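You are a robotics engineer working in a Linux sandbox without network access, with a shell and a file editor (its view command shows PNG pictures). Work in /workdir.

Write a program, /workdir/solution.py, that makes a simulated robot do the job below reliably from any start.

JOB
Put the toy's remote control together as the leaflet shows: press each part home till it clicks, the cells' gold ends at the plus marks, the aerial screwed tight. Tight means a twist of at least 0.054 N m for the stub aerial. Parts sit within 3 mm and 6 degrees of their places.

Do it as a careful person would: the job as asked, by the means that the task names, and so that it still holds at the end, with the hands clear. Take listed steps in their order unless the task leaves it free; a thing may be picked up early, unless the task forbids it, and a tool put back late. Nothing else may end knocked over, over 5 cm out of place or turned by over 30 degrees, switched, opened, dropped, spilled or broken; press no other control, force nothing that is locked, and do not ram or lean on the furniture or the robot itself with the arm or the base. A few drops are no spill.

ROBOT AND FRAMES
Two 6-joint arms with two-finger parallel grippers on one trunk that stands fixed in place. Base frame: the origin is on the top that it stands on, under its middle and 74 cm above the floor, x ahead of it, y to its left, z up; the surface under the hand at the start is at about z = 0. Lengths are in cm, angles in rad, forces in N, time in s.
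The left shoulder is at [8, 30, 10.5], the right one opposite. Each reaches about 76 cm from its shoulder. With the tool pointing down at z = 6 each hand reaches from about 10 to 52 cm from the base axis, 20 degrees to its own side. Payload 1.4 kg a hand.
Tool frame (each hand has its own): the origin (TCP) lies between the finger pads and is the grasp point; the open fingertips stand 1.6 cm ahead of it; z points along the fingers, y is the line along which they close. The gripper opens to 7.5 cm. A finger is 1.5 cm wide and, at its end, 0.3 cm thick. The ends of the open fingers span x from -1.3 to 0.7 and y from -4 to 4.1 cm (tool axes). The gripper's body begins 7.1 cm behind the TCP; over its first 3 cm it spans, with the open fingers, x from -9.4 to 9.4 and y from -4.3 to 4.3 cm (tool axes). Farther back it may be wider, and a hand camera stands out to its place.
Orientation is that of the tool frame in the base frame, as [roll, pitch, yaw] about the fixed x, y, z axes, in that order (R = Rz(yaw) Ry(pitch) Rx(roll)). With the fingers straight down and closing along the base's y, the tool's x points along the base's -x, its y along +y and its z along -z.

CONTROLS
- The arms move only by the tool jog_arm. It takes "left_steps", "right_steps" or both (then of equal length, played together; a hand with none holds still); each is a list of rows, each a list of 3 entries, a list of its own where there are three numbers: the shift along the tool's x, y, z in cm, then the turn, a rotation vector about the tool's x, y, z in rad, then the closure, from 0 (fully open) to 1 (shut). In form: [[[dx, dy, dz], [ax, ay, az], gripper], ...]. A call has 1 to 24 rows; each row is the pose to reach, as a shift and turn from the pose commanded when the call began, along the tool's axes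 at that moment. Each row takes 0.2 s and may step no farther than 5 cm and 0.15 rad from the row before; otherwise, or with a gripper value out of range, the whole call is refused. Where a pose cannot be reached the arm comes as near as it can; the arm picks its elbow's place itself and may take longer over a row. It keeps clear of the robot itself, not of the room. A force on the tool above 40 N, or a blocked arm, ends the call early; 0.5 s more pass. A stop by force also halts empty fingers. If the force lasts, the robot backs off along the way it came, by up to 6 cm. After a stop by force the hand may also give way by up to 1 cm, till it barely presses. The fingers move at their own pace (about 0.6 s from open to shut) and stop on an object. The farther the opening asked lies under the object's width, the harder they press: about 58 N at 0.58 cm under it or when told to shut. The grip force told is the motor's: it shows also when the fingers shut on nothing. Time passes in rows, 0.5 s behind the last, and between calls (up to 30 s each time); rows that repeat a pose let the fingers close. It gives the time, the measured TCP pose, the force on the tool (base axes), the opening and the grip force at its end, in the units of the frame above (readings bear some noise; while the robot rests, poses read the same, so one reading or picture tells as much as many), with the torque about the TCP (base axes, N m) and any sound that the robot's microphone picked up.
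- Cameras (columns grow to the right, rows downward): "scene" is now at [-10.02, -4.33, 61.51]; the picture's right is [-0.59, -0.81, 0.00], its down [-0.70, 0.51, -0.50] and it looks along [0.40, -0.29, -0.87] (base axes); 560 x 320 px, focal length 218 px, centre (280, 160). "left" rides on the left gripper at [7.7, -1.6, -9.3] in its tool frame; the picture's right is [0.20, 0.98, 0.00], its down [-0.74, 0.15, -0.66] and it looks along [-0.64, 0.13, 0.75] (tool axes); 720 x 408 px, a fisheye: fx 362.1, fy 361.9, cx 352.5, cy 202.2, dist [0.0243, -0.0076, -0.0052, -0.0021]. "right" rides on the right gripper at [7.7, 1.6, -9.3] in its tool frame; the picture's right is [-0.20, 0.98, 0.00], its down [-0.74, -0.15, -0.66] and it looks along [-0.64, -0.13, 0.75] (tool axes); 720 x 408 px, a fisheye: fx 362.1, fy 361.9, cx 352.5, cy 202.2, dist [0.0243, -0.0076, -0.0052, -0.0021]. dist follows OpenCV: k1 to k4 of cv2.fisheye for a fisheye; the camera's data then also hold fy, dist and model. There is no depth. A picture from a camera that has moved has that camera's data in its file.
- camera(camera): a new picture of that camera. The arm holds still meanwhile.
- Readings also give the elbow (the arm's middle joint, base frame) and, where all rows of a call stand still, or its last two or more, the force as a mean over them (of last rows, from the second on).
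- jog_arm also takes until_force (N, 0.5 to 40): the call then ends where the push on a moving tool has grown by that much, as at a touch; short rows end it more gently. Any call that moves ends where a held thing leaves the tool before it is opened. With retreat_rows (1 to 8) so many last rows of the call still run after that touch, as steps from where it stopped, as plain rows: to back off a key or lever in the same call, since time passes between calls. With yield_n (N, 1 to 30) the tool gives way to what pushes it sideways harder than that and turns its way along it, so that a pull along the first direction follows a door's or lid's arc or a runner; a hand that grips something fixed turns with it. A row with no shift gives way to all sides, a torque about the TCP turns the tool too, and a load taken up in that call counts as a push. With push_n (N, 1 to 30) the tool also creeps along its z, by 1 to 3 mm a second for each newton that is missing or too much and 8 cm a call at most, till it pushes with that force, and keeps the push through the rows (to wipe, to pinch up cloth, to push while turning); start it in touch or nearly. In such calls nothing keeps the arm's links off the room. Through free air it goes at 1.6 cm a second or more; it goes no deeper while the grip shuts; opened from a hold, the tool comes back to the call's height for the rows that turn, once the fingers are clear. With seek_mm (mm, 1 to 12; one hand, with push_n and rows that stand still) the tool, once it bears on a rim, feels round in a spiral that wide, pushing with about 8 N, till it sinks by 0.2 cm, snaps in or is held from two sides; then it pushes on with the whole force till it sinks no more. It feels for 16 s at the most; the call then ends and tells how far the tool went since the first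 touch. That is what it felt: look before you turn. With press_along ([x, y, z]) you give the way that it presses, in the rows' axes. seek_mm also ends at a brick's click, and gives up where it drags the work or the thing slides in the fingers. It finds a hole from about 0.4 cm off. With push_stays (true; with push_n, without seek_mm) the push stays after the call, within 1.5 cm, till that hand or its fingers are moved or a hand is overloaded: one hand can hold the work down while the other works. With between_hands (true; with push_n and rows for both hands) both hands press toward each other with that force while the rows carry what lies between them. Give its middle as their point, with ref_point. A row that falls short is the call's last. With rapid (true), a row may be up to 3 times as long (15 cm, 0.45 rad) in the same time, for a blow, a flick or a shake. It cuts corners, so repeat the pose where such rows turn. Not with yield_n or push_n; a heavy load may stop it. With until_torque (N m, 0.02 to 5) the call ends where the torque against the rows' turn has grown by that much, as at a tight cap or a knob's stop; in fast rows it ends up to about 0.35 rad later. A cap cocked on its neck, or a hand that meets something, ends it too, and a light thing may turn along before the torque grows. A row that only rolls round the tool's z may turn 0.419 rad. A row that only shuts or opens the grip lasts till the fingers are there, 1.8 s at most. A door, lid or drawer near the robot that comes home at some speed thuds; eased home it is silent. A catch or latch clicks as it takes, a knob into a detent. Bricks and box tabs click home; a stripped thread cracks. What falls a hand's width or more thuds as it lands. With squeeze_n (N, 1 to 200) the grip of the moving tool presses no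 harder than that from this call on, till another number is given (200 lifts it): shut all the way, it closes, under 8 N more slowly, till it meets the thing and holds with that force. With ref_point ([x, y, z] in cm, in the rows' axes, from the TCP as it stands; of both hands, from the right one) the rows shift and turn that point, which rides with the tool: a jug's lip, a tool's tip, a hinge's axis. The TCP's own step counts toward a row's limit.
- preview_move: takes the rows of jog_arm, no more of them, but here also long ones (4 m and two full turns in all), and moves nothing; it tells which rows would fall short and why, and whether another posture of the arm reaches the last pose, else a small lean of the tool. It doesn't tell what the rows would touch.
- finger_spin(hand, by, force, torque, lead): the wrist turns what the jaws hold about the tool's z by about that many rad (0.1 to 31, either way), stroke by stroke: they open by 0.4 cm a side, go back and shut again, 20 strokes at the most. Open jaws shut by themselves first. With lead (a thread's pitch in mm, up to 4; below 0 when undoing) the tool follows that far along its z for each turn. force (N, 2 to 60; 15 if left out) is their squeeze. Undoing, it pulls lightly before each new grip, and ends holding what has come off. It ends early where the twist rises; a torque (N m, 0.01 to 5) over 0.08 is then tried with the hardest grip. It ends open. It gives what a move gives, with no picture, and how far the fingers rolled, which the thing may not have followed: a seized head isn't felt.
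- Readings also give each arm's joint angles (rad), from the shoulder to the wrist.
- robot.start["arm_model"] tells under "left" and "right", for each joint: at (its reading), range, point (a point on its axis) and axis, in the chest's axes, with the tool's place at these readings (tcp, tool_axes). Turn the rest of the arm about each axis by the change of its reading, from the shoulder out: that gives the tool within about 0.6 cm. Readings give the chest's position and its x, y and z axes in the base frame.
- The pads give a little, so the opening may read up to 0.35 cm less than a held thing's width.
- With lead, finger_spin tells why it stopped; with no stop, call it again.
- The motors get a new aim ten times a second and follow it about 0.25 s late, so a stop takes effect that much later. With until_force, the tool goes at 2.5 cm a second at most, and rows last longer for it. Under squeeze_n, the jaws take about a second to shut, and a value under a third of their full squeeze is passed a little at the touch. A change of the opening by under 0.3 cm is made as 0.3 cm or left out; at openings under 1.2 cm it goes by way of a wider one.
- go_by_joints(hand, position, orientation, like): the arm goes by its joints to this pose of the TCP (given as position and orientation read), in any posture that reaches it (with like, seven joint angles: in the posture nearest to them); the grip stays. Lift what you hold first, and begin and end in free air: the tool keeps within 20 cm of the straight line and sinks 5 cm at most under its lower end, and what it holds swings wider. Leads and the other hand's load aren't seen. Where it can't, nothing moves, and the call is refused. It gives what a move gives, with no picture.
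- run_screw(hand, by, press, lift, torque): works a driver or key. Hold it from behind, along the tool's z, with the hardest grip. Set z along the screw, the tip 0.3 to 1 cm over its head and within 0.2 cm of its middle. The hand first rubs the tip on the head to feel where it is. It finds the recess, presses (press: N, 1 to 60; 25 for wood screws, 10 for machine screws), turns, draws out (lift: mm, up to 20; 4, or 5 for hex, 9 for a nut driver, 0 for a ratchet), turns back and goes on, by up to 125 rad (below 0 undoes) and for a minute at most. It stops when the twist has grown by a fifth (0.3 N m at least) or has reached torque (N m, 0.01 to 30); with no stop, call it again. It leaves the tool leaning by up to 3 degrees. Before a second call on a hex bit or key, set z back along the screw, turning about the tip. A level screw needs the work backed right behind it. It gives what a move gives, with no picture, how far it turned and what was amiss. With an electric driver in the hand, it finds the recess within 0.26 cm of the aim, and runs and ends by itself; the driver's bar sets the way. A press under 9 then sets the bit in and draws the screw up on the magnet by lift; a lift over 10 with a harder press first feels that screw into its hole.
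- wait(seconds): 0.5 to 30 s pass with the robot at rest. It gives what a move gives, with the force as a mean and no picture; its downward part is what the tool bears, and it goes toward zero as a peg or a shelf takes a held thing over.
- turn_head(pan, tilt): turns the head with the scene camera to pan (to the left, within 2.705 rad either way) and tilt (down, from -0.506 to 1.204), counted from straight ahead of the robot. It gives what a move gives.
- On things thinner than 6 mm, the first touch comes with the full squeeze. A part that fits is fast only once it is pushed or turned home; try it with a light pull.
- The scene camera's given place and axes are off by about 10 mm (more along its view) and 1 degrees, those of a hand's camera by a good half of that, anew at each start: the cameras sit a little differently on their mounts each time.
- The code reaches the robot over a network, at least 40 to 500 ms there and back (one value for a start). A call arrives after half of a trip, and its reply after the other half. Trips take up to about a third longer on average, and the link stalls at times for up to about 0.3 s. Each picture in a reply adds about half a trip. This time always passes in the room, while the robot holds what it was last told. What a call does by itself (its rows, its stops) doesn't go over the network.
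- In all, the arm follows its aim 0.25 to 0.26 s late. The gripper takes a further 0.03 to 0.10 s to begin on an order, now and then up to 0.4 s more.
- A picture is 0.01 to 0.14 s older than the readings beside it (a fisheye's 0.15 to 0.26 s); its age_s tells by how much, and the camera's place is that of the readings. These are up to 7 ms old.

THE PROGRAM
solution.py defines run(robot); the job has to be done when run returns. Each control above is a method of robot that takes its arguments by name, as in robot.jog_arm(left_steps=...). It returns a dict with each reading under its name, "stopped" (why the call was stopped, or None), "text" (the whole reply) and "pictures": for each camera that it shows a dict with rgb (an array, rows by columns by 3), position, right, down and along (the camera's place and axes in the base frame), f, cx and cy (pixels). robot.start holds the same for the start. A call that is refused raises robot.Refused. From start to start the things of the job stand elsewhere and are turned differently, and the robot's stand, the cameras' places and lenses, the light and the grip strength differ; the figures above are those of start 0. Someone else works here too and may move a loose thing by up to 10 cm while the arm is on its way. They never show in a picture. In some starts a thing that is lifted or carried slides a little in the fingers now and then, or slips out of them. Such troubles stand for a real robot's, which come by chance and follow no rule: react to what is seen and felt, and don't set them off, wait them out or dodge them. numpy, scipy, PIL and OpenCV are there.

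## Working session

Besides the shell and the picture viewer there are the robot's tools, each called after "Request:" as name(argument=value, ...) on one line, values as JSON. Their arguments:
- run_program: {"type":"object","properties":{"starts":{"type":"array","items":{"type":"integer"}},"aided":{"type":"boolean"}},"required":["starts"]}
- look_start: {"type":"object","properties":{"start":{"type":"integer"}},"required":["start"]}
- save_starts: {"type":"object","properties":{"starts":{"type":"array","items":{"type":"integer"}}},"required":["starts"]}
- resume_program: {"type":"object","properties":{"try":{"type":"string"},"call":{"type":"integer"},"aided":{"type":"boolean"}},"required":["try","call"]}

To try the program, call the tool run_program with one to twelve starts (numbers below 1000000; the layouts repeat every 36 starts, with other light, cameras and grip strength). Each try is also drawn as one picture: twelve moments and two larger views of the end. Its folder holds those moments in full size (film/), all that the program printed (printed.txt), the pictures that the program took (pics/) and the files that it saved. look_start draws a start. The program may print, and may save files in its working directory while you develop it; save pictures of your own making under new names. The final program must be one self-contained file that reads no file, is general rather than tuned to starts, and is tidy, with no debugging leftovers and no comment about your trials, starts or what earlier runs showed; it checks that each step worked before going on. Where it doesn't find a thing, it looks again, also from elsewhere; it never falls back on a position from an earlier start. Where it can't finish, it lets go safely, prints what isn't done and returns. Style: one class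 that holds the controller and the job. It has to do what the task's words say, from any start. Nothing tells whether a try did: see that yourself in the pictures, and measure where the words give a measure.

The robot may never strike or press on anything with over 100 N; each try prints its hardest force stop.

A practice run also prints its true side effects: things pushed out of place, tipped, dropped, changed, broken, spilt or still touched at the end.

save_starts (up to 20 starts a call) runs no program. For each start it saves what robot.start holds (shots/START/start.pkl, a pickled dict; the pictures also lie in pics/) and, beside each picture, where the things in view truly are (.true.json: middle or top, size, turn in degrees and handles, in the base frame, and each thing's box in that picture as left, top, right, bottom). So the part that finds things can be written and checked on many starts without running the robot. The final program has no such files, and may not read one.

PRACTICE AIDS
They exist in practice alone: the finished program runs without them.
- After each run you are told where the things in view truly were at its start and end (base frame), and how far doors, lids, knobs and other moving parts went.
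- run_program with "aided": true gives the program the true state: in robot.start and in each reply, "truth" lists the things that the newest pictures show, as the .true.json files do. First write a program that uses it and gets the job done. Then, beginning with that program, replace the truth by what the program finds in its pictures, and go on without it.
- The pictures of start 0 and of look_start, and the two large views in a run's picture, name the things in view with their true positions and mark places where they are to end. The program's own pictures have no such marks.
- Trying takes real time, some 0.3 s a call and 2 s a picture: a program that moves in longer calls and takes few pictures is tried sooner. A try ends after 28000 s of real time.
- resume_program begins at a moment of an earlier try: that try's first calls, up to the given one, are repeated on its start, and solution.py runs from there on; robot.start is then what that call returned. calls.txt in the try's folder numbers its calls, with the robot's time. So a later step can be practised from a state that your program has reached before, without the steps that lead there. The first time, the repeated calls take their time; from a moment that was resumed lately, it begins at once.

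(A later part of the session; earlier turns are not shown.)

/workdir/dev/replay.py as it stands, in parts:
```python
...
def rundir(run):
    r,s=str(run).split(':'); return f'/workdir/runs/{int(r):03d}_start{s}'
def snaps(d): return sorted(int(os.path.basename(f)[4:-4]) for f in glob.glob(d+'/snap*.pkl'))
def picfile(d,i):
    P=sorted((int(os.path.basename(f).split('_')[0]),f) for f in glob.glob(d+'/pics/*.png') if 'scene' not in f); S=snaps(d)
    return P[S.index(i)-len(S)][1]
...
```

Request:
run_program(starts=[180,181,182,183,184,185,186,187,188,189,190,191], aided=false)

```text
start 180: the program ran to its end; ended at 2098 s after 1161 calls; force stops 0; side effects: none; picture: runs/061_start180/film.png
truly, at the start (base frame, cm): remote control case middle [22.7, -13.3, 1.7], turned -19.0 degrees; horn button middle [35.5, -25.3, 0.9], turned -48.0 degrees; battery cell middle [19.0, 7.9, 0.7], turned 19.0 degrees; battery cell middle [29.1, 6.5, 1.3], turned -52.0 degrees; circuit board middle [35.7, 6.9, 2.0], turned -113.0 degrees; lever switch middle [18.0, -26.5, 1.0], turned 47.0 degrees; lever switch middle [29.7, -33.3, 1.0], turned -152.0 degrees; radio module middle [27.1, -43.7, 0.5], turned -19.0 degrees; face cover middle [15.3, -56.9, 0.7], turned 169.0 degrees; lever knob middle [23.8, -23.9, 0.6], turned 22.0 degrees; stub aerial middle [27.4, 3.1, 4.2], turned -113.0 degrees; battery cover middle [42.3, -12.7, 0.6], turned 93.0 degrees; parts rest middle [32.4, 7.3, 0.8], turned -113.0 degrees; remote control leaflet middle [61.1, -8.8, 13.3], turned -91.0 degrees; core pin holder middle [31.0, 61.5, 1.0], turned -90.0 degrees
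truly, at the end (base frame, cm): remote control case middle [15.2, -7.5, 1.7], turned 21.0 degrees; horn button middle [14.8, -6.4, 2.2], turned -72.0 degrees; lever switch middle [18.6, -5.0, 2.7], turned 111.0 degrees; lever switch middle [11.0, -7.9, 2.7], turned -159.0 degrees; face cover middle [14.8, -6.4, 1.9], turned 21.0 degrees; lever knob middle [11.0, -7.9, 3.9], turned -7.0 degrees; lever knob middle [18.6, -5.0, 3.9], turned 81.0 degrees; stub aerial middle [21.2, -4.0, 6.3], turned 6.0 degrees; battery cover middle [15.9, -9.3, 1.8], turned 21.0 degrees; parts rest middle [32.4, 7.3, 0.8], turned -113.0 degrees; remote control leaflet middle [61.1, -8.8, 13.3], turned -91.0 degrees

start 181: the program ran to its end; ended at 2125 s after 1266 calls; force stops 0; side effects: none; picture: runs/061_start181/film.png
truly, at the start (base frame, cm): remote control case middle [54.5, -39.1, 1.7], turned 35.0 degrees; horn button middle [32.9, -36.6, 0.9], turned 144.0 degrees; battery cell middle [5.2, -10.7, 0.7], turned 104.0 degrees; battery cell middle [11.3, -2.9, 0.7], turned 18.0 degrees; circuit board middle [15.7, 13.4, 2.0], turned -45.0 degrees; lever switch middle [30.4, -12.9, 1.0], turned -163.0 degrees; lever switch middle [40.7, -14.4, 1.0], turned -44.0 degrees; radio module middle [38.2, -20.1, 0.5], turned -32.0 degrees; face cover middle [22.4, -19.6, 0.7], turned 112.0 degrees; lever knob middle [31.7, 8.8, 0.6], turned 44.0 degrees; lever knob middle [48.1, -17.2, 0.6], turned -165.0 degrees; stub aerial middle [16.1, 4.2, 4.2], turned -45.0 degrees; battery cover middle [45.6, -6.2, 0.6], turned -50.0 degrees; parts rest middle [14.1, 10.5, 0.8], turned -45.0 degrees; remote control leaflet middle [52.0, 9.7, 13.3], turned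 -41.0 degrees
truly, at the end (base frame, cm): remote control case middle [24.9, -0.3, 1.7], turned 11.0 degrees; horn button middle [24.7, 0.8, 2.2], turned 115.0 degrees; lever switch middle [20.7, 0.1, 2.7], turned 11.0 degrees; face cover middle [24.7, 0.9, 1.9], turned 11.0 degrees; lever knob middle [28.7, 1.6, 3.9], turned 101.0 degrees; lever knob middle [20.7, 0.1, 3.9], turned 139.0 degrees; stub aerial middle [31.4, 2.2, 6.3], turned -33.0 degrees; battery cover middle [25.3, -2.2, 1.8], turned -169.0 degrees; parts rest middle [14.1, 10.5, 0.8], turned -45.0 degrees; remote control leaflet middle [52.0, 9.7, 13.3], turned -41.0 degrees

start 182: the program ran to its end; ended at 1474 s after 990 calls; force stops 0; side effects: none; picture: runs/061_start182/film.png
truly, at the start (base frame, cm): remote control case middle [16.5, 0.7, 1.7], turned -170.0 degrees; horn button middle [32.3, -6.1, 0.9], turned 38.0 degrees; battery cell middle [17.1, 27.1, 1.1], turned 45.0 degrees; battery cell middle [34.4, 26.7, 0.7], turned -111.0 degrees; circuit board middle [27.7, 25.0, 2.0], turned -90.0 degrees; lever switch middle [21.4, -34.9, 1.0], turned 69.0 degrees; lever switch middle [19.6, -23.1, 1.0], turned 117.0 degrees; radio module middle [20.9, -13.3, 0.5], turned 64.0 degrees; face cover middle [45.1, -27.2, 0.7], turned 27.0 degrees; lever knob middle [37.0, 7.5, 0.6], turned -101.0 degrees; lever knob middle [25.6, -33.1, 0.6], turned 22.0 degrees; stub aerial middle [21.5, 18.2, 4.2], turned -90.0 degrees; battery cover middle [7.4, 14.6, 0.6], turned 32.0 degrees; parts rest middle [24.5, 24.0, 0.8], turned -90.0 degrees; remote control leaflet middle [53.5, 11.1, 13.3], turned -93.0 degrees
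truly, at the end (base frame, cm): remote control case middle [20.5, 2.6, 1.7], turned -19.0 degrees; horn button middle [20.9, 3.7, 2.2], turned -112.0 degrees; battery cell middle [22.5, -0.1, 1.4], turned -21.0 degrees; battery cell middle [17.2, 1.7, 1.4], turned -20.0 degrees; lever switch middle [17.0, 5.0, 2.7], turned -19.0 degrees; lever switch middle [24.7, 2.3, 2.7], turned -20.0 degrees; face cover middle [20.9, 3.7, 1.9], turned -19.0 degrees; lever knob middle [24.7, 2.3, 3.9], turned -17.0 degrees; lever knob middle [17.0, 5.0, 3.9], turned 7.0 degrees; stub aerial middle [27.3, 1.5, 6.3], turned 71.0 degrees; battery cover middle [19.8, 0.8, 1.8], turned 161.0 degrees; parts rest middle [24.5, 24.0, 0.8], turned -90.0 degrees; remote control leaflet middle [53.5, 11.1, 13.3], turned -93.0 degrees

start 183: the program ran to its end; ended at 1741 s after 1051 calls; force stops 0; side effects: none; picture: runs/061_start183/film.png
truly, at the start (base frame, cm): remote control case middle [28.4, -9.0, 1.7], turned 103.0 degrees; horn button middle [35.4, -23.2, 0.9], turned 109.0 degrees; battery cell middle [33.7, 15.8, 0.7], turned 147.0 degrees; battery cell middle [45.8, 15.3, 0.7], turned 71.0 degrees; circuit board middle [23.7, 23.2, 2.0], turned -69.0 degrees; lever switch middle [29.7, -21.1, 1.0], turned -51.0 degrees; lever switch middle [21.8, 2.4, 1.0], turned -39.0 degrees; radio module middle [36.7, -27.6, 0.5], turned -155.0 degrees; face cover middle [25.3, -36.3, 0.7], turned 93.0 degrees; lever knob middle [20.9, -14.3, 0.6], turned -11.0 degrees; stub aerial middle [20.3, 14.6, 4.2], turned -69.0 degrees; battery cover middle [39.6, -8.9, 0.6], turned 66.0 degrees; parts rest middle [21.1, 21.1, 0.8], turned -69.0 degrees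; remote control leaflet middle [61.0, -0.7, 13.3], turned -89.0 degrees; core pin holder middle [31.0, 71.5, 1.0], turned -90.0 degrees
truly, at the end (base frame, cm): remote control case middle [20.4, 0.6, 1.7], turned -26.0 degrees; horn button middle [20.9, 1.6, 2.2], turned -16.0 degrees; battery cell middle [22.0, -2.4, 1.4], turned -26.0 degrees; battery cell middle [17.0, 0.1, 1.4], turned -26.0 degrees; lever switch middle [17.2, 3.5, 2.7], turned -27.0 degrees; lever switch middle [24.6, -0.2, 2.7], turned 63.0 degrees; face cover middle [20.9, 1.7, 2.0], turned -26.0 degrees; lever knob middle [24.6, -0.2, 3.9], turned -19.0 degrees; lever knob middle [17.2, 3.5, 4.1], turned -124.0 degrees; stub aerial middle [27.0, -1.3, 6.3], turned 16.0 degrees; battery cover middle [19.5, -1.1, 1.8], turned 154.0 degrees; parts rest middle [21.1, 21.1, 0.8], turned -69.0 degrees; remote control leaflet middle [61.0, -0.7, 13.3], turned -89.0 degrees

start 184: the program ran to its end; ended at 2311 s after 1429 calls; force stops 0; side effects: rc door is still touched; picture: runs/061_start184/film.png
truly, at the start (base frame, cm): remote control case middle [32.7, -17.8, 1.7], turned 154.0 degrees; horn button middle [34.6, -51.2, 0.9], turned -162.0 degrees; battery cell middle [5.4, 10.8, 0.7], turned -175.0 degrees; battery cell middle [14.7, 9.2, 0.7], turned 174.0 degrees; circuit board middle [39.7, 7.4, 2.0], turned -79.0 degrees; lever switch middle [13.2, -44.1, 1.0], turned 174.0 degrees; radio module middle [37.8, -32.3, 0.5], turned 77.0 degrees; face cover middle [34.2, -41.8, 0.7], turned 160.0 degrees; lever knob middle [27.4, -27.2, 0.6], turned -77.0 degrees; lever knob middle [12.7, -17.9, 0.6], turned 82.0 degrees; stub aerial middle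 [34.9, -0.4, 4.2], turned -79.0 degrees; battery cover middle [15.6, -7.3, 0.6], turned 140.0 degrees; parts rest middle [36.7, 5.9, 0.8], turned -79.0 degrees; remote control leaflet middle [60.1, -9.4, 13.3], turned -94.0 degrees; core pin holder middle [31.0, 61.5, 1.0], turned -90.0 degrees
truly, at the end (base frame, cm): remote control case middle [20.1, -3.6, 1.7], turned 113.0 degrees; horn button middle [19.0, -4.1, 2.2], turned -10.0 degrees; battery cell middle [23.0, -5.4, 1.4], turned 114.0 degrees; battery cell middle [20.8, -0.3, 1.3], turned 112.0 degrees; lever switch middle [17.5, -0.3, 2.7], turned -68.0 degrees; lever switch middle [20.7, -7.8, 2.7], turned 113.0 degrees; face cover middle [19.0, -4.1, 1.9], turned 114.0 degrees; lever knob middle [20.7, -7.8, 3.9], turned 69.0 degrees; lever knob middle [17.4, -0.3, 3.9], turned 160.0 degrees; stub aerial middle [16.3, 2.2, 6.3], turned 155.0 degrees; battery cover middle [24.4, -1.6, 10.9], turned -67.0 degrees; parts rest middle [36.7, 5.9, 0.8], turned -79.0 degrees; remote control leaflet middle [60.1, -9.4, 13.3], turned -94.0 degrees
Stopped because the grip on the battery cover failed. Not done: battery cover

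start 185: the program ran to its end; ended at 1804 s after 993 calls; force stops 0; side effects: none; picture: runs/061_start185/film.png
truly, at the start (base frame, cm): remote control case middle [40.0, -24.9, 1.7], turned -17.0 degrees; horn button middle [20.5, -51.1, 0.9], turned -10.0 degrees; battery cell middle [9.4, 7.1, 0.7], turned 15.0 degrees; battery cell middle [17.9, 5.5, 0.7], turned 104.0 degrees; circuit board middle [40.3, 10.7, 2.0], turned -102.0 degrees; lever switch middle [22.2, -5.9, 1.0], turned 124.0 degrees; lever switch middle [12.2, -11.9, 1.0], turned 27.0 degrees; radio module middle [26.4, -1.4, 0.5], turned 11.0 degrees; face cover middle [22.5, -19.5, 0.7], turned -163.0 degrees; lever knob middle [32.8, -49.4, 0.6], turned -115.0 degrees; lever knob middle [46.0, -39.4, 0.6], turned -9.0 degrees; stub aerial middle [32.8, 5.4, 4.2], turned -102.0 degrees; battery cover middle [39.7, -8.0, 0.6], turned -75.0 degrees; remote control leaflet middle [60.9, -23.4, 13.3], turned -88.0 degrees; parts rest middle [37.0, 10.4, 0.8], turned -102.0 degrees; core pin holder middle [31.0, 61.5, 1.0], turned -90.0 degrees
truly, at the end (base frame, cm): remote control case middle [16.1, 15.9, 1.7], turned -14.0 degrees; horn button middle [16.4, 16.9, 2.2], turned -64.0 degrees; lever switch middle [12.4, 18.0, 2.7], turned -15.0 degrees; face cover middle [16.4, 17.0, 1.9], turned -14.0 degrees; lever knob middle [12.4, 18.0, 3.9], turned -47.0 degrees; lever knob middle [20.4, 16.0, 3.9], turned 9.0 degrees; stub aerial middle [23.0, 15.4, 6.3], turned -111.0 degrees; battery cover middle [15.7, 14.0, 1.8], turned -14.0 degrees; parts rest middle [37.0, 10.4, 0.8], turned -102.0 degrees; remote control leaflet middle [60.9, -23.4, 13.3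], turned -88.0 degrees

start 186: the program ran to its end; ended at 1746 s after 1044 calls; force stops 0; side effects: none; picture: runs/061_start186/film.png
truly, at the start (base frame, cm): remote control case middle [34.8, -11.3, 1.7], turned 161.0 degrees; horn button middle [41.9, -30.6, 0.9], turned 179.0 degrees; battery cell middle [10.8, 10.3, 0.7], turned 93.0 degrees; battery cell middle [23.6, 23.3, 0.7], turned -90.0 degrees; circuit board middle [34.7, 8.0, 2.0], turned -91.0 degrees; lever switch middle [34.2, -45.6, 1.0], turned 33.0 degrees; lever switch middle [46.1, -17.7, 1.0], turned 61.0 degrees; radio module middle [14.2, -9.5, 0.5], turned 159.0 degrees; face cover middle [31.7, -33.7, 0.7], turned 130.0 degrees; stub aerial middle [28.4, 1.3, 4.2], turned -91.0 degrees; battery cover middle [44.8, 6.4, 0.6], turned -96.0 degrees; remote control leaflet middle [60.3, -14.0, 13.3], turned -90.0 degrees; parts rest middle [31.5, 7.0, 0.8], turned -91.0 degrees; core pin holder middle [31.0, 61.5, 1.0], turned -90.0 degrees
truly, at the end (base frame, cm): remote control case middle [19.3, -0.2, 1.7], turned -68.0 degrees; horn button middle [20.3, 0.2, 2.2], turned 21.0 degrees; lever switch middle [18.8, 4.1, 2.7], turned -67.0 degrees; lever switch middle [21.9, -3.6, 2.7], turned 23.0 degrees; face cover middle [20.4, 0.3, 1.9], turned -68.0 degrees; lever knob middle [18.8, 4.0, 3.9], turned -13.0 degrees; lever knob middle [21.9, -3.5, 3.9], turned -79.0 degrees; stub aerial middle [22.9, -6.0, 6.3], turned -129.0 degrees; battery cover middle [17.5, -0.9, 1.8], turned -68.0 degrees; parts rest middle [31.5, 7.0, 0.8], turned -91.0 degrees; core pin holder middle [31.0, 61.5, 1.0], turned -90.0 degrees; remote control leaflet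 middle [60.3, -14.0, 13.3], turned -90.0 degrees

start 187: the program ran to its end; ended at 2169 s after 1247 calls; force stops 0; side effects: none; picture: runs/061_start187/film.png
truly, at the start (base frame, cm): remote control case middle [11.5, -11.5, 1.7], turned -102.0 degrees; horn button middle [22.0, -17.2, 0.9], turned 2.0 degrees; battery cell middle [17.3, 6.2, 0.7], turned 130.0 degrees; battery cell middle [10.1, 17.1, 0.7], turned 84.0 degrees; circuit board middle [39.4, 20.6, 2.0], turned -101.0 degrees; lever switch middle [33.4, 0.9, 1.0], turned 47.0 degrees; lever switch middle [34.4, -15.3, 1.0], turned 138.0 degrees; radio module middle [25.6, -33.5, 0.5], turned -117.0 degrees; face cover middle [42.9, -26.8, 0.7], turned 110.0 degrees; stub aerial middle [32.0, 15.2, 4.2], turned -101.0 degrees; battery cover middle [39.8, -1.7, 0.6], turned -105.0 degrees; parts rest middle [36.0, 20.3, 0.8], turned -101.0 degrees; remote control leaflet middle [61.9, -0.4, 13.3], turned -89.0 degrees; core pin holder middle [31.0, 71.5, 1.0], turned -90.0 degrees
truly, at the end (base frame, cm): remote control case middle [35.7, 21.0, 2.8], turned -176.0 degrees; horn button middle [35.8, 19.8, 3.2], turned -106.0 degrees; lever switch middle [39.9, 20.1, 3.9], turned -176.0 degrees; lever switch middle [31.7, 19.5, 3.6], turned -174.0 degrees; face cover middle [35.8, 19.8, 2.9], turned -176.0 degrees; lever knob middle [31.7, 19.4, 4.7], turned -2.0 degrees; lever knob middle [39.8, 20.0, 5.0], turned -177.0 degrees; stub aerial middle [28.9, 18.9, 7.0], turned -94.0 degrees; battery cover middle [35.6, 22.9, 3.1], turned 4.0 degrees; parts rest middle [36.3, 20.4, 0.8], turned -103.0 degrees; remote control leaflet middle [61.9, -0.4, 13.3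], turned -89.0 degrees

start 188: the program ran to its end; ended at 1320 s after 890 calls; force stops 0; side effects: none; picture: runs/061_start188/film.png
truly, at the start (base frame, cm): remote control case middle [32.0, 0.1, 1.7], turned -40.0 degrees; horn button middle [23.8, 16.9, 0.9], turned -116.0 degrees; battery cell middle [13.5, 24.4, 0.7], turned -153.0 degrees; battery cell middle [25.0, 32.7, 1.3], turned 4.0 degrees; circuit board middle [32.9, 31.6, 2.0], turned -89.0 degrees; lever switch middle [26.4, 11.2, 1.0], turned -22.0 degrees; lever switch middle [25.7, -13.7, 1.0], turned -167.0 degrees; radio module middle [23.3, -20.4, 0.5], turned -75.0 degrees; face cover middle [13.8, -10.3, 0.7], turned 160.0 degrees; lever knob middle [38.9, -10.5, 0.6], turned -136.0 degrees; lever knob middle [35.0, -9.6, 0.6], turned -168.0 degrees; stub aerial middle [26.9, 24.7, 4.2], turned -89.0 degrees; battery cover middle [43.9, 20.1, 0.6], turned 96.0 degrees; parts rest middle [29.8, 30.5, 0.8], turned -89.0 degrees; remote control leaflet middle [60.2, 3.4, 13.3], turned -91.0 degrees
truly, at the end (base frame, cm): remote control case middle [24.8, 1.7, 1.7], turned -11.0 degrees; horn button middle [25.1, 2.8, 2.2], turned -90.0 degrees; lever switch middle [29.1, 2.0, 2.7], turned 80.0 degrees; lever switch middle [21.0, 3.5, 2.7], turned -10.0 degrees; face cover middle [25.0, 2.8, 1.9], turned -11.0 degrees; lever knob middle [21.0, 3.5, 3.9], turned -177.0 degrees; lever knob middle [29.1, 2.0, 3.9], turned 174.0 degrees; stub aerial middle [31.7, 1.6, 6.3], turned -113.0 degrees; battery cover middle [24.5, -0.2, 1.8], turned 169.0 degrees; parts rest middle [29.7, 30.5, 0.8], turned -89.0 degrees; remote control leaflet middle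 [60.2, 3.4, 13.3], turned -91.0 degrees

start 189: the program ran to its end; ended at 1327 s after 903 calls; force stops 0; side effects: none; picture: runs/061_start189/film.png
truly, at the start (base frame, cm): remote control case middle [31.5, 22.4, 1.7], turned -5.0 degrees; horn button middle [28.7, -7.6, 0.9], turned -26.0 degrees; battery cell middle [8.9, 48.8, 0.7], turned 153.0 degrees; battery cell middle [22.6, 35.1, 0.7], turned 139.0 degrees; circuit board middle [37.6, 41.4, 2.0], turned -82.0 degrees; lever switch middle [14.7, 7.6, 1.0], turned 41.0 degrees; lever switch middle [23.9, -16.0, 1.0], turned -122.0 degrees; radio module middle [41.9, 3.6, 0.5], turned -110.0 degrees; face cover middle [29.3, -27.1, 0.7], turned 110.0 degrees; lever knob middle [20.8, 11.0, 0.6], turned -8.0 degrees; lever knob middle [18.9, -6.6, 0.6], turned 66.0 degrees; stub aerial middle [32.4, 33.8, 4.2], turned -82.0 degrees; battery cover middle [31.7, 10.1, 0.6], turned -20.0 degrees; parts rest middle [34.6, 40.0, 0.8], turned -82.0 degrees; remote control leaflet middle [56.9, 21.8, 13.3], turned -88.0 degrees
truly, at the end (base frame, cm): remote control case middle [20.6, 0.5, 1.7], turned -9.0 degrees; horn button middle [20.8, 1.6, 2.2], turned -46.0 degrees; battery cell middle [17.5, -0.9, 1.4], turned -9.0 degrees; battery cell middle [23.1, -1.8, 1.4], turned -10.0 degrees; lever switch middle [24.9, 1.0, 2.7], turned -10.0 degrees; lever switch middle [16.8, 2.3, 2.7], turned -8.0 degrees; face cover middle [20.8, 1.7, 1.9], turned -9.0 degrees; lever knob middle [16.8, 2.3, 3.9], turned -27.0 degrees; lever knob middle [24.9, 1.0, 3.9], turned 140.0 degrees; stub aerial middle [27.5, 0.6, 6.3], turned -108.0 degrees; battery cover middle [20.3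, -1.4, 1.8], turned -9.0 degrees; parts rest middle [34.6, 40.0, 0.8], turned -82.0 degrees; remote control leaflet middle [56.9, 21.8, 13.3], turned -88.0 degrees

start 190: the program ran to its end; ended at 1684 s after 930 calls; force stops 0; side effects: none; picture: runs/061_start190/film.png
truly, at the start (base frame, cm): remote control case middle [17.1, 1.3, 1.7], turned -169.0 degrees; horn button middle [26.2, -9.3, 0.9], turned -1.0 degrees; battery cell middle [37.2, 32.3, 1.3], turned -25.0 degrees; battery cell middle [16.3, 20.4, 0.7], turned 76.0 degrees; circuit board middle [43.2, 25.4, 2.0], turned -92.0 degrees; lever switch middle [29.7, -17.0, 1.0], turned 57.0 degrees; lever switch middle [28.9, 17.9, 1.0], turned 54.0 degrees; radio module middle [47.6, -9.4, 0.5], turned -47.0 degrees; face cover middle [33.6, -30.0, 0.7], turned -166.0 degrees; lever knob middle [36.5, -11.9, 0.6], turned -179.0 degrees; lever knob middle [11.2, -18.9, 0.6], turned -7.0 degrees; stub aerial middle [36.7, 18.9, 4.2], turned -92.0 degrees; battery cover middle [40.9, -1.1, 0.6], turned -88.0 degrees; parts rest middle [39.9, 24.5, 0.8], turned -92.0 degrees; remote control leaflet middle [61.2, 5.5, 13.3], turned -88.0 degrees
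truly, at the end (base frame, cm): remote control case middle [20.8, 1.0, 1.7], turned -9.0 degrees; horn button middle [21.0, 2.1, 2.2], turned -81.0 degrees; lever switch middle [25.0, 1.5, 2.7], turned 81.0 degrees; lever switch middle [16.9, 2.7, 2.7], turned 81.0 degrees; face cover middle [21.0, 2.2, 1.9], turned -9.0 degrees; lever knob middle [25.0, 1.5, 3.9], turned -53.0 degrees; lever knob middle [16.9, 2.7, 3.9], turned -26.0 degrees; stub aerial middle [27.7, 1.2, 6.3], turned -109.0 degrees; battery cover middle [20.5, -0.9, 1.8], turned -9.0 degrees; parts rest middle [39.9, 24.5, 0.8], turned -92.0 degrees; remote control leaflet middle [61.2, 5.5, 13.3], turned -88.0 degrees

start 191: the program ran to its end; ended at 2082 s after 1401 calls; force stops 0; side effects: none; picture: runs/061_start191/film.png
truly, at the start (base frame, cm): remote control case middle [22.9, 5.6, 1.7], turned 3.0 degrees; battery cell middle [17.4, 19.7, 0.7], turned -22.0 degrees; battery cell middle [14.7, 24.4, 0.7], turned 160.0 degrees; circuit board middle [37.3, 21.3, 2.0], turned -125.0 degrees; lever switch middle [31.1, -3.8, 1.0], turned 107.0 degrees; lever switch middle [19.0, -15.3, 1.0], turned 163.0 degrees; radio module middle [17.8, -19.8, 0.5], turned 111.0 degrees; face cover middle [31.2, -32.1, 0.7], turned 16.0 degrees; lever knob middle [30.2, -15.8, 0.6], turned 153.0 degrees; lever knob middle [39.7, -38.9, 0.6], turned 100.0 degrees; stub aerial middle [28.3, 19.2, 4.2], turned -125.0 degrees; battery cover middle [45.0, -11.3, 0.6], turned -115.0 degrees; parts rest middle [34.1, 22.3, 0.8], turned -125.0 degrees; remote control leaflet middle [61.5, -3.8, 13.3], turned -91.0 degrees; core pin holder middle [31.0, 71.5, 1.0], turned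 -90.0 degrees
truly, at the end (base frame, cm): remote control case middle [24.4, 8.0, 1.7], turned -11.0 degrees; horn button middle [24.7, 9.1, 2.2], turned 56.0 degrees; battery cell middle [26.8, 5.6, 1.3], turned -12.0 degrees; battery cell middle [21.3, 6.7, 1.3], turned -11.0 degrees; lever switch middle [28.7, 8.4, 2.7], turned -101.0 degrees; lever switch middle [20.6, 9.9, 2.7], turned -10.0 degrees; face cover middle [24.6, 9.2, 2.0], turned -10.0 degrees; lever knob middle [28.7, 8.4, 3.9], turned 145.0 degrees; lever knob middle [20.6, 9.9, 4.1], turned 67.0 degrees; stub aerial middle [31.3, 7.9, 6.3], turned -34.0 degrees; battery cover middle [23.1, 3.9, 0.6], turned 169.0 degrees; parts rest middle [34.1, 22.3, 0.8], turned -125.0 degrees; remote control leaflet middle [61.5, -3.8, 13.3], turned -91.0 degrees
Stopped because no hand can take the battery cover. Not done: battery cover
```

```bash
cd /workdir; ls runs/061_start183 | head; ls runs/061_start183/pics | wc -l; head -c 1500 runs/061_start183/calls.txt; echo; grep -c . runs/061_start183/calls.txt; grep -i "click\|snap" runs/061_start183/calls.txt | head -3; cat dev/cat.py | head -40
```

```text
calls.txt
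film
film.png
pics
printed.txt
solution.py
380
1 0.2 s camera
2 0.9 s camera
3 2.6 s turn_head
4 2.9 s camera
5 5.2 s turn_head
6 5.4 s camera
7 8.2 s turn_head
8 8.5 s camera
9 10.8 s jog_arm
10 12.3 s jog_arm
11 15.5 s jog_arm
12 15.8 s camera
13 23.7 s jog_arm
14 27.3 s jog_arm
15 27.6 s camera
16 31.4 s jog_arm
17 31.7 s camera
18 37.9 s jog_arm
19 38.1 s camera
20 41.7 s jog_arm
21 42.0 s camera
22 44.1 s jog_arm
23 44.4 s camera
24 48.2 s jog_arm
25 51.3 s jog_arm
26 51.5 s camera
27 55.5 s jog_arm
28 55.8 s camera
29 61.8 s jog_arm
30 62.0 s camera
31 66.0 s jog_arm
32 66.3 s camera
33 68.9 s jog_arm
34 69.2 s camera
35 71.7 s jog_arm
36 72.0 s camera
37 80.9 s jog_arm
38 81.2 s camera
39 87.2 s jog_arm
40 87.4 s camera
41 94.1 s jog_arm
42 94.4 s camera
43 99.3 s jog_arm
44 99.6 s camera
45 103.5 s jog_arm
46 103.8 s camera
47 106.4 s jog_arm
48 109.0 s jog_arm
49 109.2 s camera
50 113.3 s jog_arm
51 116.1 s jog_arm
52 116.4 s camera
53 119.2 s jog_arm
54 122.0 s jog_arm
55 122.3 s camera
56 124.1 s jog_arm
57 125.1 s jog_arm
58 125.4 s camera
59 127.0 s jog_arm
60 128.9 s jog_arm
61 130.2 s jog_arm
62 131.3 s jog_arm
63 132.3 s jog_arm
64 133.3 s jog_arm
65 135.0 s jog_arm
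66 136.2 s jog_arm
67 137.8 s jog_arm
68 141.0 s jog_arm
69 142.6 s jog_arm
70 143.6 s jog_arm
71 145.6 s jog_arm
72 146.8 s jog_arm
73 148.3 s jog_arm
74 150.4 s jog_arm
75 150.7 s camera
76 153.6 s jog_arm
77 153.9 s camera
78 155.7 s jog_arm
79 160.3 s jog_arm
80 160.6 s camera
81 162.2 s jog_arm
82 162.5 s camera
83 164.2 s jog_arm
84 166.2
1051
# cat.py scale crop run:start:ids ...
import sys,os,cv2,numpy as np
exec(open('/workdir/dev/replay.py').read())
sc=float(sys.argv[1]); mode=sys.argv[2]; ims=[]
for spec in sys.argv[3:]:
  run_,ids=spec.rsplit(':',1); d=rundir(run_)
  for i in ids.split(','):
    raw=i.endswith('r'); cl=i.endswith('c'); i=int(i.rstrip('rc')); a,shot=load(run_,i); F=[]
    try:
        f=open(f'{d}/fit{i:03d}.pkl','rb')
        while not raw: F.append(pickle.load(f))
    except (EOFError,FileNotFoundError): pass
    F=[(n,a.solids(a.case) if n=='case' else KINDS[n].solids,T) for n,s,T in F]
    F=list({(n,)+tuple((T[:3,3]/3).round()):(n,s,T) for n,s,T in F}.values())
    items=[visible_edges(shot,s,T,[(b[1],b[2]) for b in F if b[0]!=n],0.12/sc).pixels for n,s,T in F]
    crop=None if mode=='auto' and items else [0,0,720,408] if mode in('full','auto') else [int(v) for v in mode.split(',')]
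    ims.append(draw(classes(shot)[:,:,::-1] if cl else a.D['picture']['rgb'],items[-1:] if crop is None else items,crop,sc,text=f'{run_}:{i}'))
cv2.imwrite('/workdir/pics/m.png',sheet(ims,1560))
```

View /workdir/runs/061_start187/film.png

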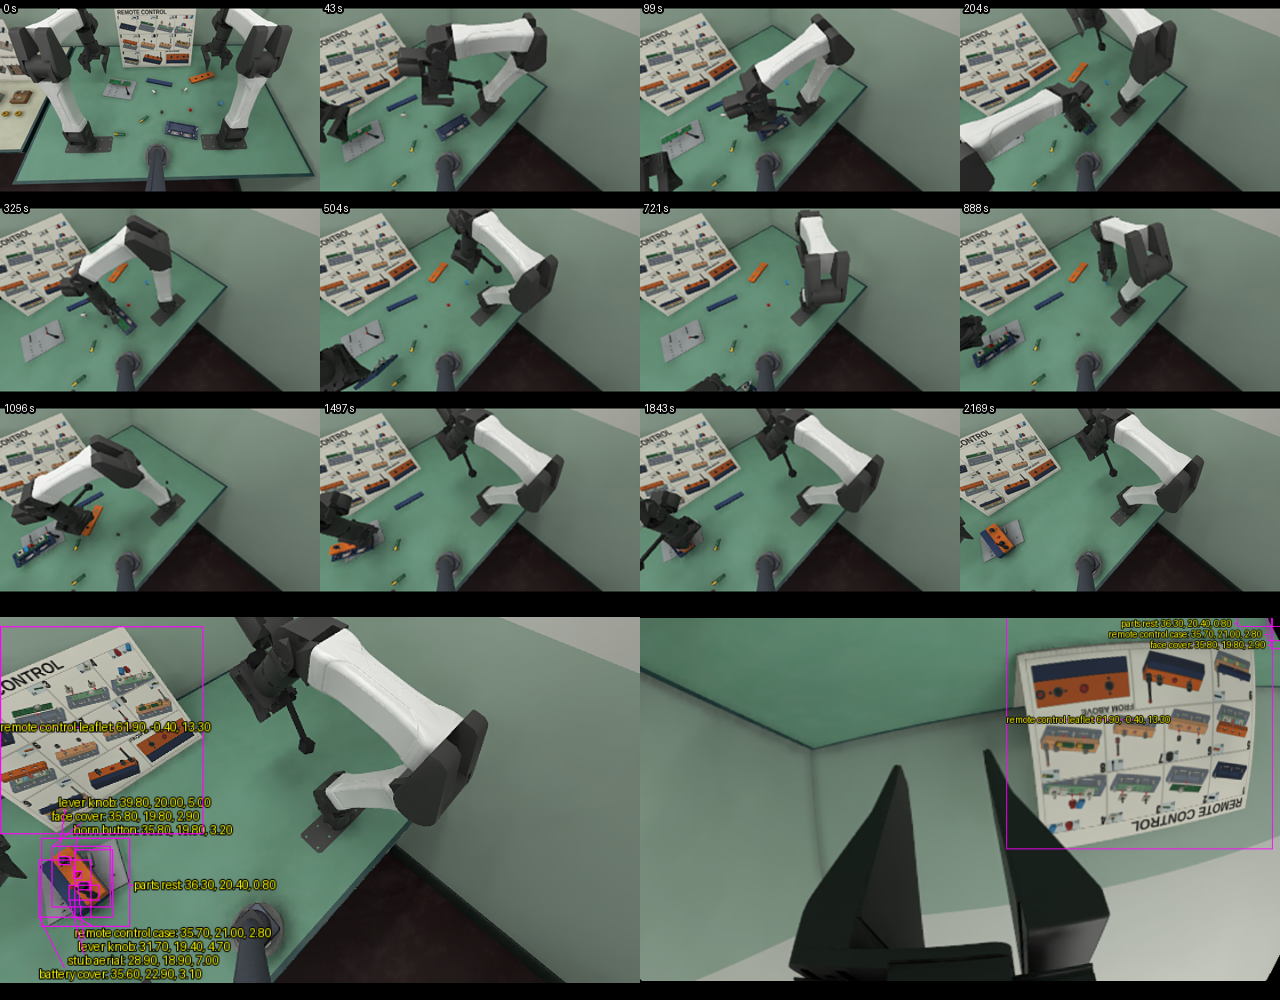

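```bash
cd /workdir && ls runs/061_start183/pics | tail -3; cat > dev/raw.py <<'EOF'
# raw.py RUN:START from to [step] [width] [crop]
import sys,glob,cv2,numpy as np,os
r,s=sys.argv[1].split(':'); d=glob.glob(f'/workdir/runs/{int(r):03d}_start{s}')[0]
fs=sorted([f for f in glob.glob(d+'/pics/*.png')],key=lambda f:int(os.path.basename(f).split('_')[0]))
num=lambda f:int(os.path.basename(f).split('_')[0])
if ',' in sys.argv[2]:
    ids=[int(v) for v in sys.argv[2].split(',') if v]; fs=[f for f in fs if num(f) in ids]; a=sys.argv[3:]
else:
    fs=[f for f in fs if int(sys.argv[2])<=num(f)<=int(sys.argv[3])][::int(sys.argv[4])]; a=sys.argv[5:]
w=int(a[0]) if a else 310
crop=[int(v) for v in a[1].split(',')] if len(a)>1 else None
ims=[]
for f in fs:
    im=cv2.imread(f)
    if crop: im=im[crop[1]:crop[3],crop[0]:crop[2]]
    im=cv2.resize(im,(w,int(w*(408/720 if not crop else im.shape[0]/im.shape[1]))),interpolation=cv2.INTER_AREA if w<im.shape[1] else cv2.INTER_CUBIC)
    cv2.putText(im,os.path.basename(f)[:-4],(3,14),0,.45,(0,255,255),1); ims.append(im)
n=1560//w; ims+=[0*ims[0]]*(-len(ims)%n)
cv2.imwrite('/workdir/pics/m.png',np.vstack([np.hstack(ims[i:i+n]) for i in range(0,len(ims),n)])); print(len(fs))
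EOF
ls runs/061_start183/pics/*.png | wc -l; python dev/raw.py 61:183 80 135 2 310
```

```text
979_left.png
983_left.json
983_left.png
190
5
```

```bash
cd /workdir && python dev/raw.py 61:183 480 800 2 310
```

```text
17
```

View /workdir/pics/m.png

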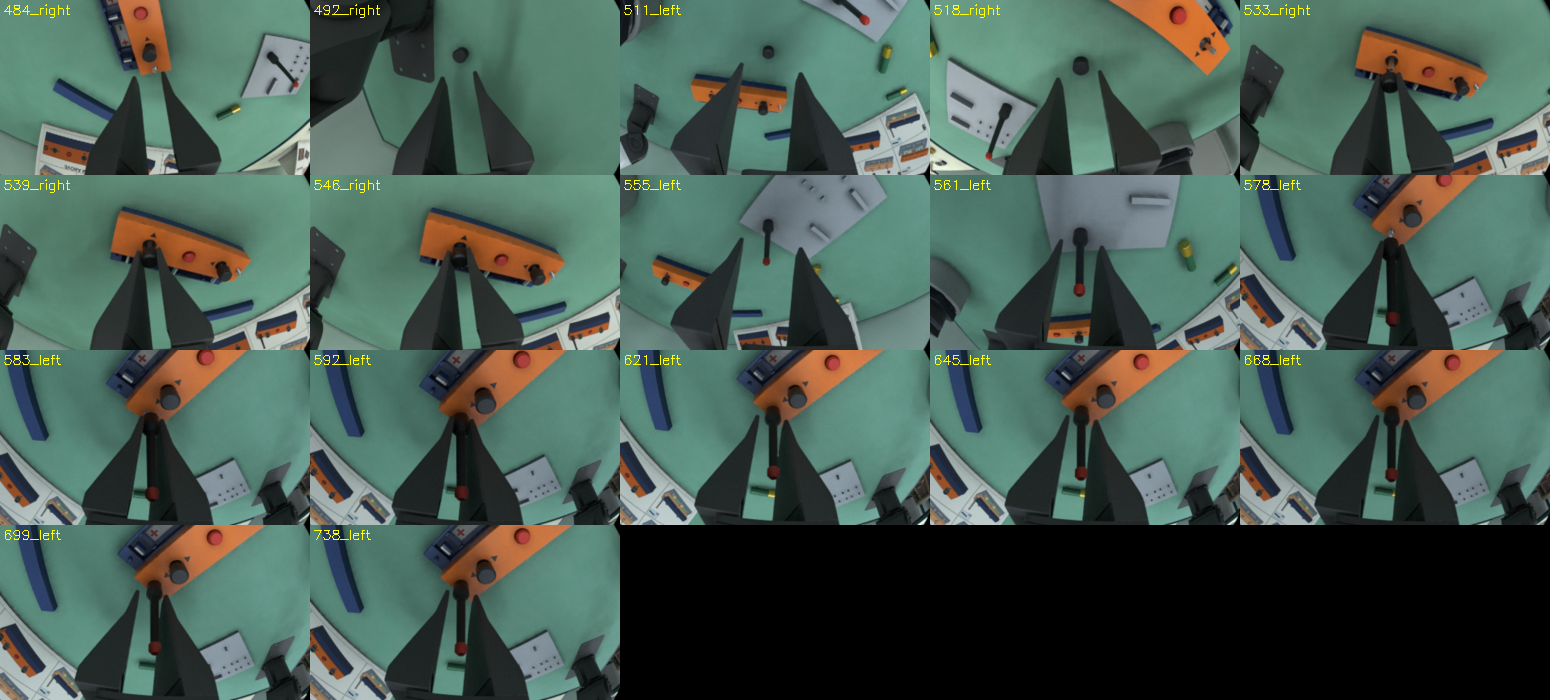

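```bash
cd /workdir && grep -h "^DONE face" runs/0{48,49,60}_start*/log.txt | sed 's/.*\[(/(/' | sort | uniq -c | sort -rn | head -20;  grep -h "^DONE knob" runs/0{48,49,60}_start*/log.txt | grep -o "\], \[[0-9.]*, [0-9.]*\]" | sort | uniq -c; grep -h "^DONE knob" runs/060_start168/log.txt
```

```text
      9 ([0.0, 1.2, 1.9], [1.2, 2.7], 0, 0)]
      3 ([0.03, 1.25, 1.9], [1.2, 2.7], 0, 0)]
      2 ([0.02, 1.2, 1.9], [1.2, 2.7], 0, 0)]
      2 ([-0.02, 1.2, 1.9], [1.2, 2.7], 0, 0)]
      2 ([-0.02, 1.17, 1.9], [1.2, 2.7], 0, 0)]
      1 ([0.11, 1.22, 1.9], [1.2, 2.7], 0, 0)]
      1 ([0.05, 1.25, 1.9], [1.2, 2.7], -1, 0)]
      1 ([0.05, 1.12, 1.9], [1.2, 2.7], 0, 0)]
      1 ([0.04, 1.17, 1.9], [1.2, 2.7], 0, 0)]
      1 ([0.03, 1.25, 2.1], [1.3, 2.8], 0, 0)]
      1 ([0.02, 1.17, 1.9], [1.2, 2.7], 0, 0)]
      1 ([-0.08, 1.2, 1.9], [1.2, 2.7], 0, 0)]
      1 ([-0.05, 1.21, 1.9], [1.2, 2.7], 0, 0)]
      1 ([-0.04, 1.22, 1.9], [1.2, 2.7], -1, 0)]
      1 ([-0.04, 1.2, 1.9], [1.2, 2.7], 0, 0)]
      1 ([-0.03, 1.21, 1.9], [1.2, 2.7], 0, 0)]
      1 ([-0.03, 1.2, 1.9], [1.2, 2.7], 0, 0)]
      1 ([-0.02, 1.17, 1.9], [1.2, 2.7], 1, 0)]
      1 ([-0.02, 1.14, 1.9], [1.2, 2.7], 0, 0)]
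      1 ([-0.01, 1.25, 1.9], [1.2, 2.7], 0, 0)]
      1 ], [3.2, 5.3]
     99 ], [3.3, 4.5]
      1 ], [3.4, 4.6]
DONE knob calls 73 cpu 7 t 865 [([4.1, 1.1, 4.0], [3.4, 4.6], 6, 0)]
DONE knob calls 36 cpu 4 t 923 [([-4.1, 1.1, 3.9], [3.3, 4.5], -140, 0), ([4.1, 1.1, 3.9], [3.3, 4.5], 6, 0)]
```

```bash
cd /workdir && python dev/raw.py 61:183 395 485 1 310
```

```text
19
```

View /workdir/pics/m.png

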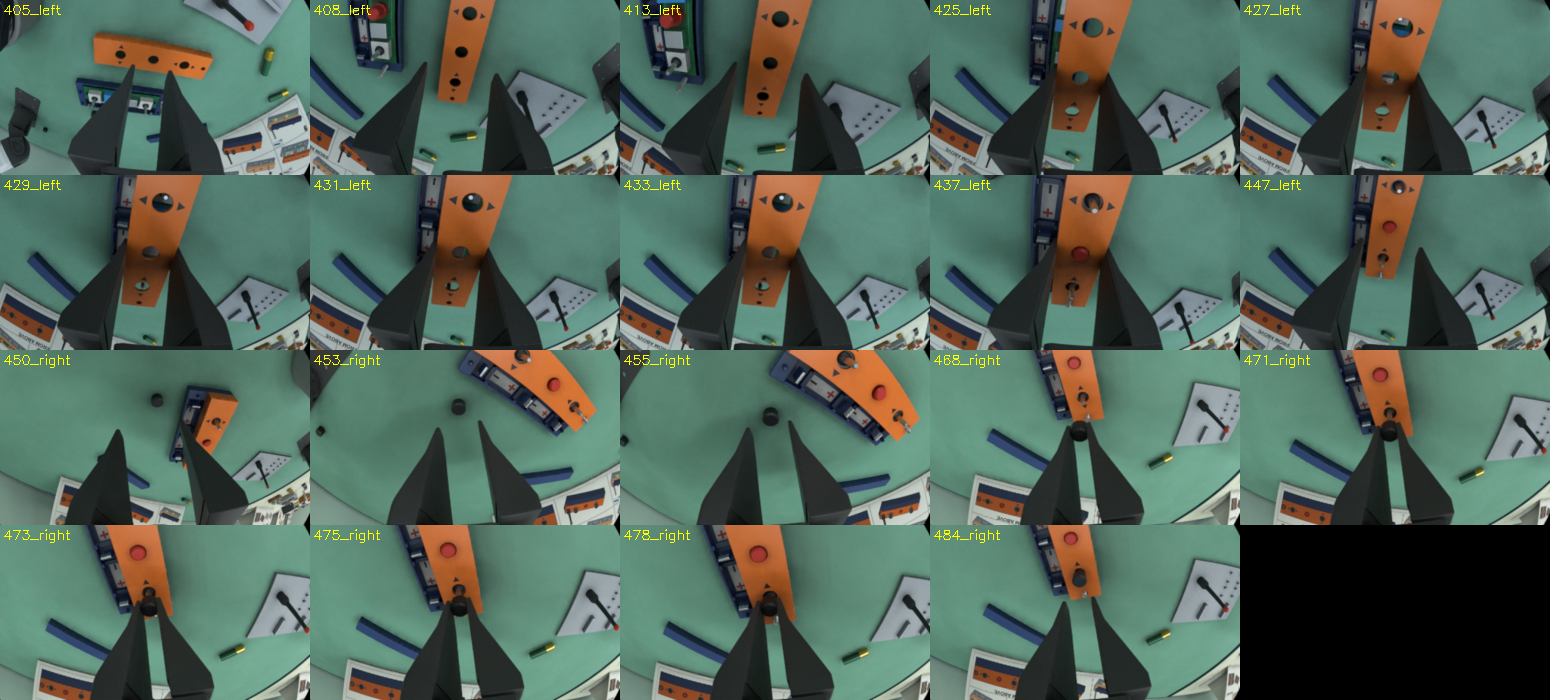

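```bash
cd /workdir && awk '/^STEP 10/{p=1} /^STEP 13/{p=0} p' runs/060_start168/log.txt | grep -v " loc \| held \|miss\|plan\|floor\|hold" | cut -c1-170
```

```text
STEP 10 face cover CHECKPOINT 362
   touch c373 -18.59 58.41 0.41 -177.84 -1.82 58.91 F -0.6 -0.4 3.0 o 5.43
   grip c377 3.72 59.4 [0.5, -0.2, -0.1]
   touch c391 0.01 1.14 1.46 -0.2 -0.09 -0.21 F 0.3 0.9 2.6 o 3.72
   TAP c392 0.02 1.16 1.33 0.76 -0.99 0.16 F 0.3 0.9 2.6 o 3.72
      truth [([0.11, 1.22, 2.2], [1.3, 3.1], 0, 3)]
   press c393 0.06 1.27 1.13 0.88 -1.29 0.37 F -0.4 0.2 10.2 o 3.72
   press c394 0.13 1.22 1.23 0.77 -1.46 0.36 F 0.0 0.0 3.6 o 3.72
   press c395 0.02 1.3 1.05 1.05 -1.29 0.37 F 0.0 -1.0 14.3 o 3.72
   !! c396 None ['heard: snap']
   press c396 -0.06 1.33 0.86 1.4 -1.17 0.38 F 0.5 0.0 18.5 o 3.72
   press c397 0.09 1.25 1.13 0.71 -1.4 0.36 F 0.7 -0.1 3.2 o 3.72
DONE face cover calls 39 cpu 5 t 736 [([0.11, 1.22, 1.9], [1.2, 2.7], 0, 0)]
STEP 11 knob CHECKPOINT 401
   touch c411 -14.77 18.82 -0.04 -178.64 0.91 93.04 F -0.5 0.1 3.7 o 3.12
   grip c416 1.38 59.4 [-0.3, 0.2, 0.0]
   touch c430 4.18 0.96 3.53 -0.94 -0.49 -0.06 F 0.2 1.0 4.1 o 1.38
   TAP c431 4.03 1.05 3.58 -0.87 -0.51 -0.15 F 0.2 1.0 4.1 o 1.38
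      truth [([3.53, 0.88, 4.5], [3.7, 5.4], 3, 17)]
   press c432 3.97 1.05 3.41 -1.0 -0.52 -0.24 F 0.4 -0.5 9.8 o 1.38
   press c433 4.04 0.97 3.5 -1.21 -0.5 -0.4 F 1.1 -0.9 4.4 o 1.38
   press c434 3.92 1.01 3.35 -0.87 -0.31 -0.28 F 0.5 -0.8 13.0 o 1.38
   press c435 3.88 0.97 3.23 -0.99 -0.11 -0.27 F 1.9 -0.5 17.2 o 1.38
   press c436 3.64 1.28 2.05 0.49 0.71 -0.12 F 0.7 -0.4 19.8 o 1.38
   press c437 3.55 1.48 1.85 0.55 1.14 -0.02 F 0.0 0.3 25.2 o 1.38
   press c438 3.53 1.53 1.6 0.97 1.4 -0.08 F -0.6 -0.3 27.4 o 1.38
   press c439 3.53 1.39 2.5 0.46 0.97 -0.36 F -0.1 -0.2 -0.3 o 1.38
   TAP c440 3.64 1.19 2.51 -0.02 1.21 -0.52 F -0.1 -0.2 -0.3 o 1.38
      truth [([2.98, 1.03, 3.5], [2.7, 4.3], 2, 12)]
   touch c442 4.06 1.25 4.0 -0.21 -0.16 -0.16 F 1.3 0.8 4.9 o 1.38
   TAP c443 3.89 1.34 4.01 -0.11 0.33 -0.44 F 1.3 0.8 4.9 o 1.38
      truth [([3.73, 1.34, 4.7], [3.8, 5.5], 2, 13)]
   touch c445 4.17 1.13 4.11 -0.08 -0.13 -0.07 F 1.5 -0.1 5.2 o 1.38
   TAP c446 4.17 1.13 4.08 -0.46 0.85 -0.01 F 1.5 -0.1 5.2 o 1.38
      truth [([4.05, 1.18, 4.6], [3.8, 5.4], 3, 14)]
   press c447 4.14 1.14 3.4 -0.18 1.22 0.09 F 0.7 1.3 6.1 o 1.38
   press c448 4.12 1.13 3.48 0.05 1.16 -0.09 F -0.3 -0.3 2.8 o 1.38
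   press c449 4.14 1.13 3.28 0.02 1.21 0.03 F 0.5 0.8 12.6 o 1.38
   press c450 4.08 1.15 3.15 0.06 1.36 0.19 F 0.2 0.0 15.0 o 1.38
   press c451 4.05 1.22 3.0 0.14 1.54 0.14 F -0.9 0.0 20.7 o 1.38
   press c452 4.04 1.36 2.78 0.79 1.73 0.26 F -1.4 0.1 24.2 o 1.38
   press c453 4.0 1.45 2.35 0.88 1.78 0.3 F 0.5 0.4 28.9 o 1.38
   press c454 3.98 1.26 3.35 0.26 1.55 0.06 F -1.0 -1.0 0.6 o 1.38
   tips c465 [0.14, -0.1, -0.85] [-0.1, 0.2, -0.2]
   tips c467 [0.05, -0.17, -0.96] [0.2, 0.0, 0.2]
   tips c469 [0.07, -0.05, -0.9] [0.2, 0.0, 0.4]
   touch c470 3.99 1.22 4.56 -179.65 -0.16 -0.38 F 0.2 -0.4 3.7 o 0.0
   !! c471 None ['heard: snap']
   press c471 4.02 1.23 4.37 -179.65 -0.16 -0.38 F -0.5 0.5 9.7 o 0.0
   press c472 4.01 1.22 4.45 -179.37 -0.17 -0.32 F -0.4 0.1 2.0 o 0.0
DONE knob calls 73 cpu 7 t 865 [([4.1, 1.1, 4.0], [3.4, 4.6], 6, 0)]
STEP 12 knob CHECKPOINT 474
   touch c483 -28.99 22.71 -0.04 -179.66 0.55 -47.82 F 0.9 0.0 3.5 o 3.06
   grip c489 1.35 60.1 [0.7, -0.8, 0.2]
   touch c500 -4.0 1.09 3.89 -0.1 0.13 90.24 F 0.1 1.3 3.4 o 1.35
   TAP c501 -3.94 1.16 3.9 0.12 -0.33 90.4 F 0.1 1.3 3.4 o 1.35
      truth [([-4.06, 1.23, 4.7], [4.1, 5.3], -139, 1), ([4.19, 1.15, 3.9], [3.3, 4.5], 6, 0)]
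   touch c503 -4.09 1.08 3.32 -0.12 0.29 89.98 F 0.9 0.6 4.4 o 1.35
   TAP c504 -4.09 1.07 3.32 0.58 -0.06 89.95 F 0.9 0.6 4.4 o 1.35
      truth [([-4.1, 1.1, 4.0], [3.4, 4.6], -140, 1), ([4.19, 1.15, 3.9], [3.3, 4.5], 6, 0)]
   !! c505 None ['heard: snap']
   press c505 -3.93 1.07 3.08 0.38 -0.08 89.95 F -0.7 0.0 10.3 o 1.35
   press c506 -4.06 1.06 3.21 0.51 0.04 89.95 F -0.2 -0.5 2.4 o 1.35
DONE knob calls 36 cpu 4 t 923 [([-4.1, 1.1, 3.9], [3.3, 4.5], -140, 0), ([4.1, 1.1, 3.9], [3.3, 4.5], 6, 0)]
```

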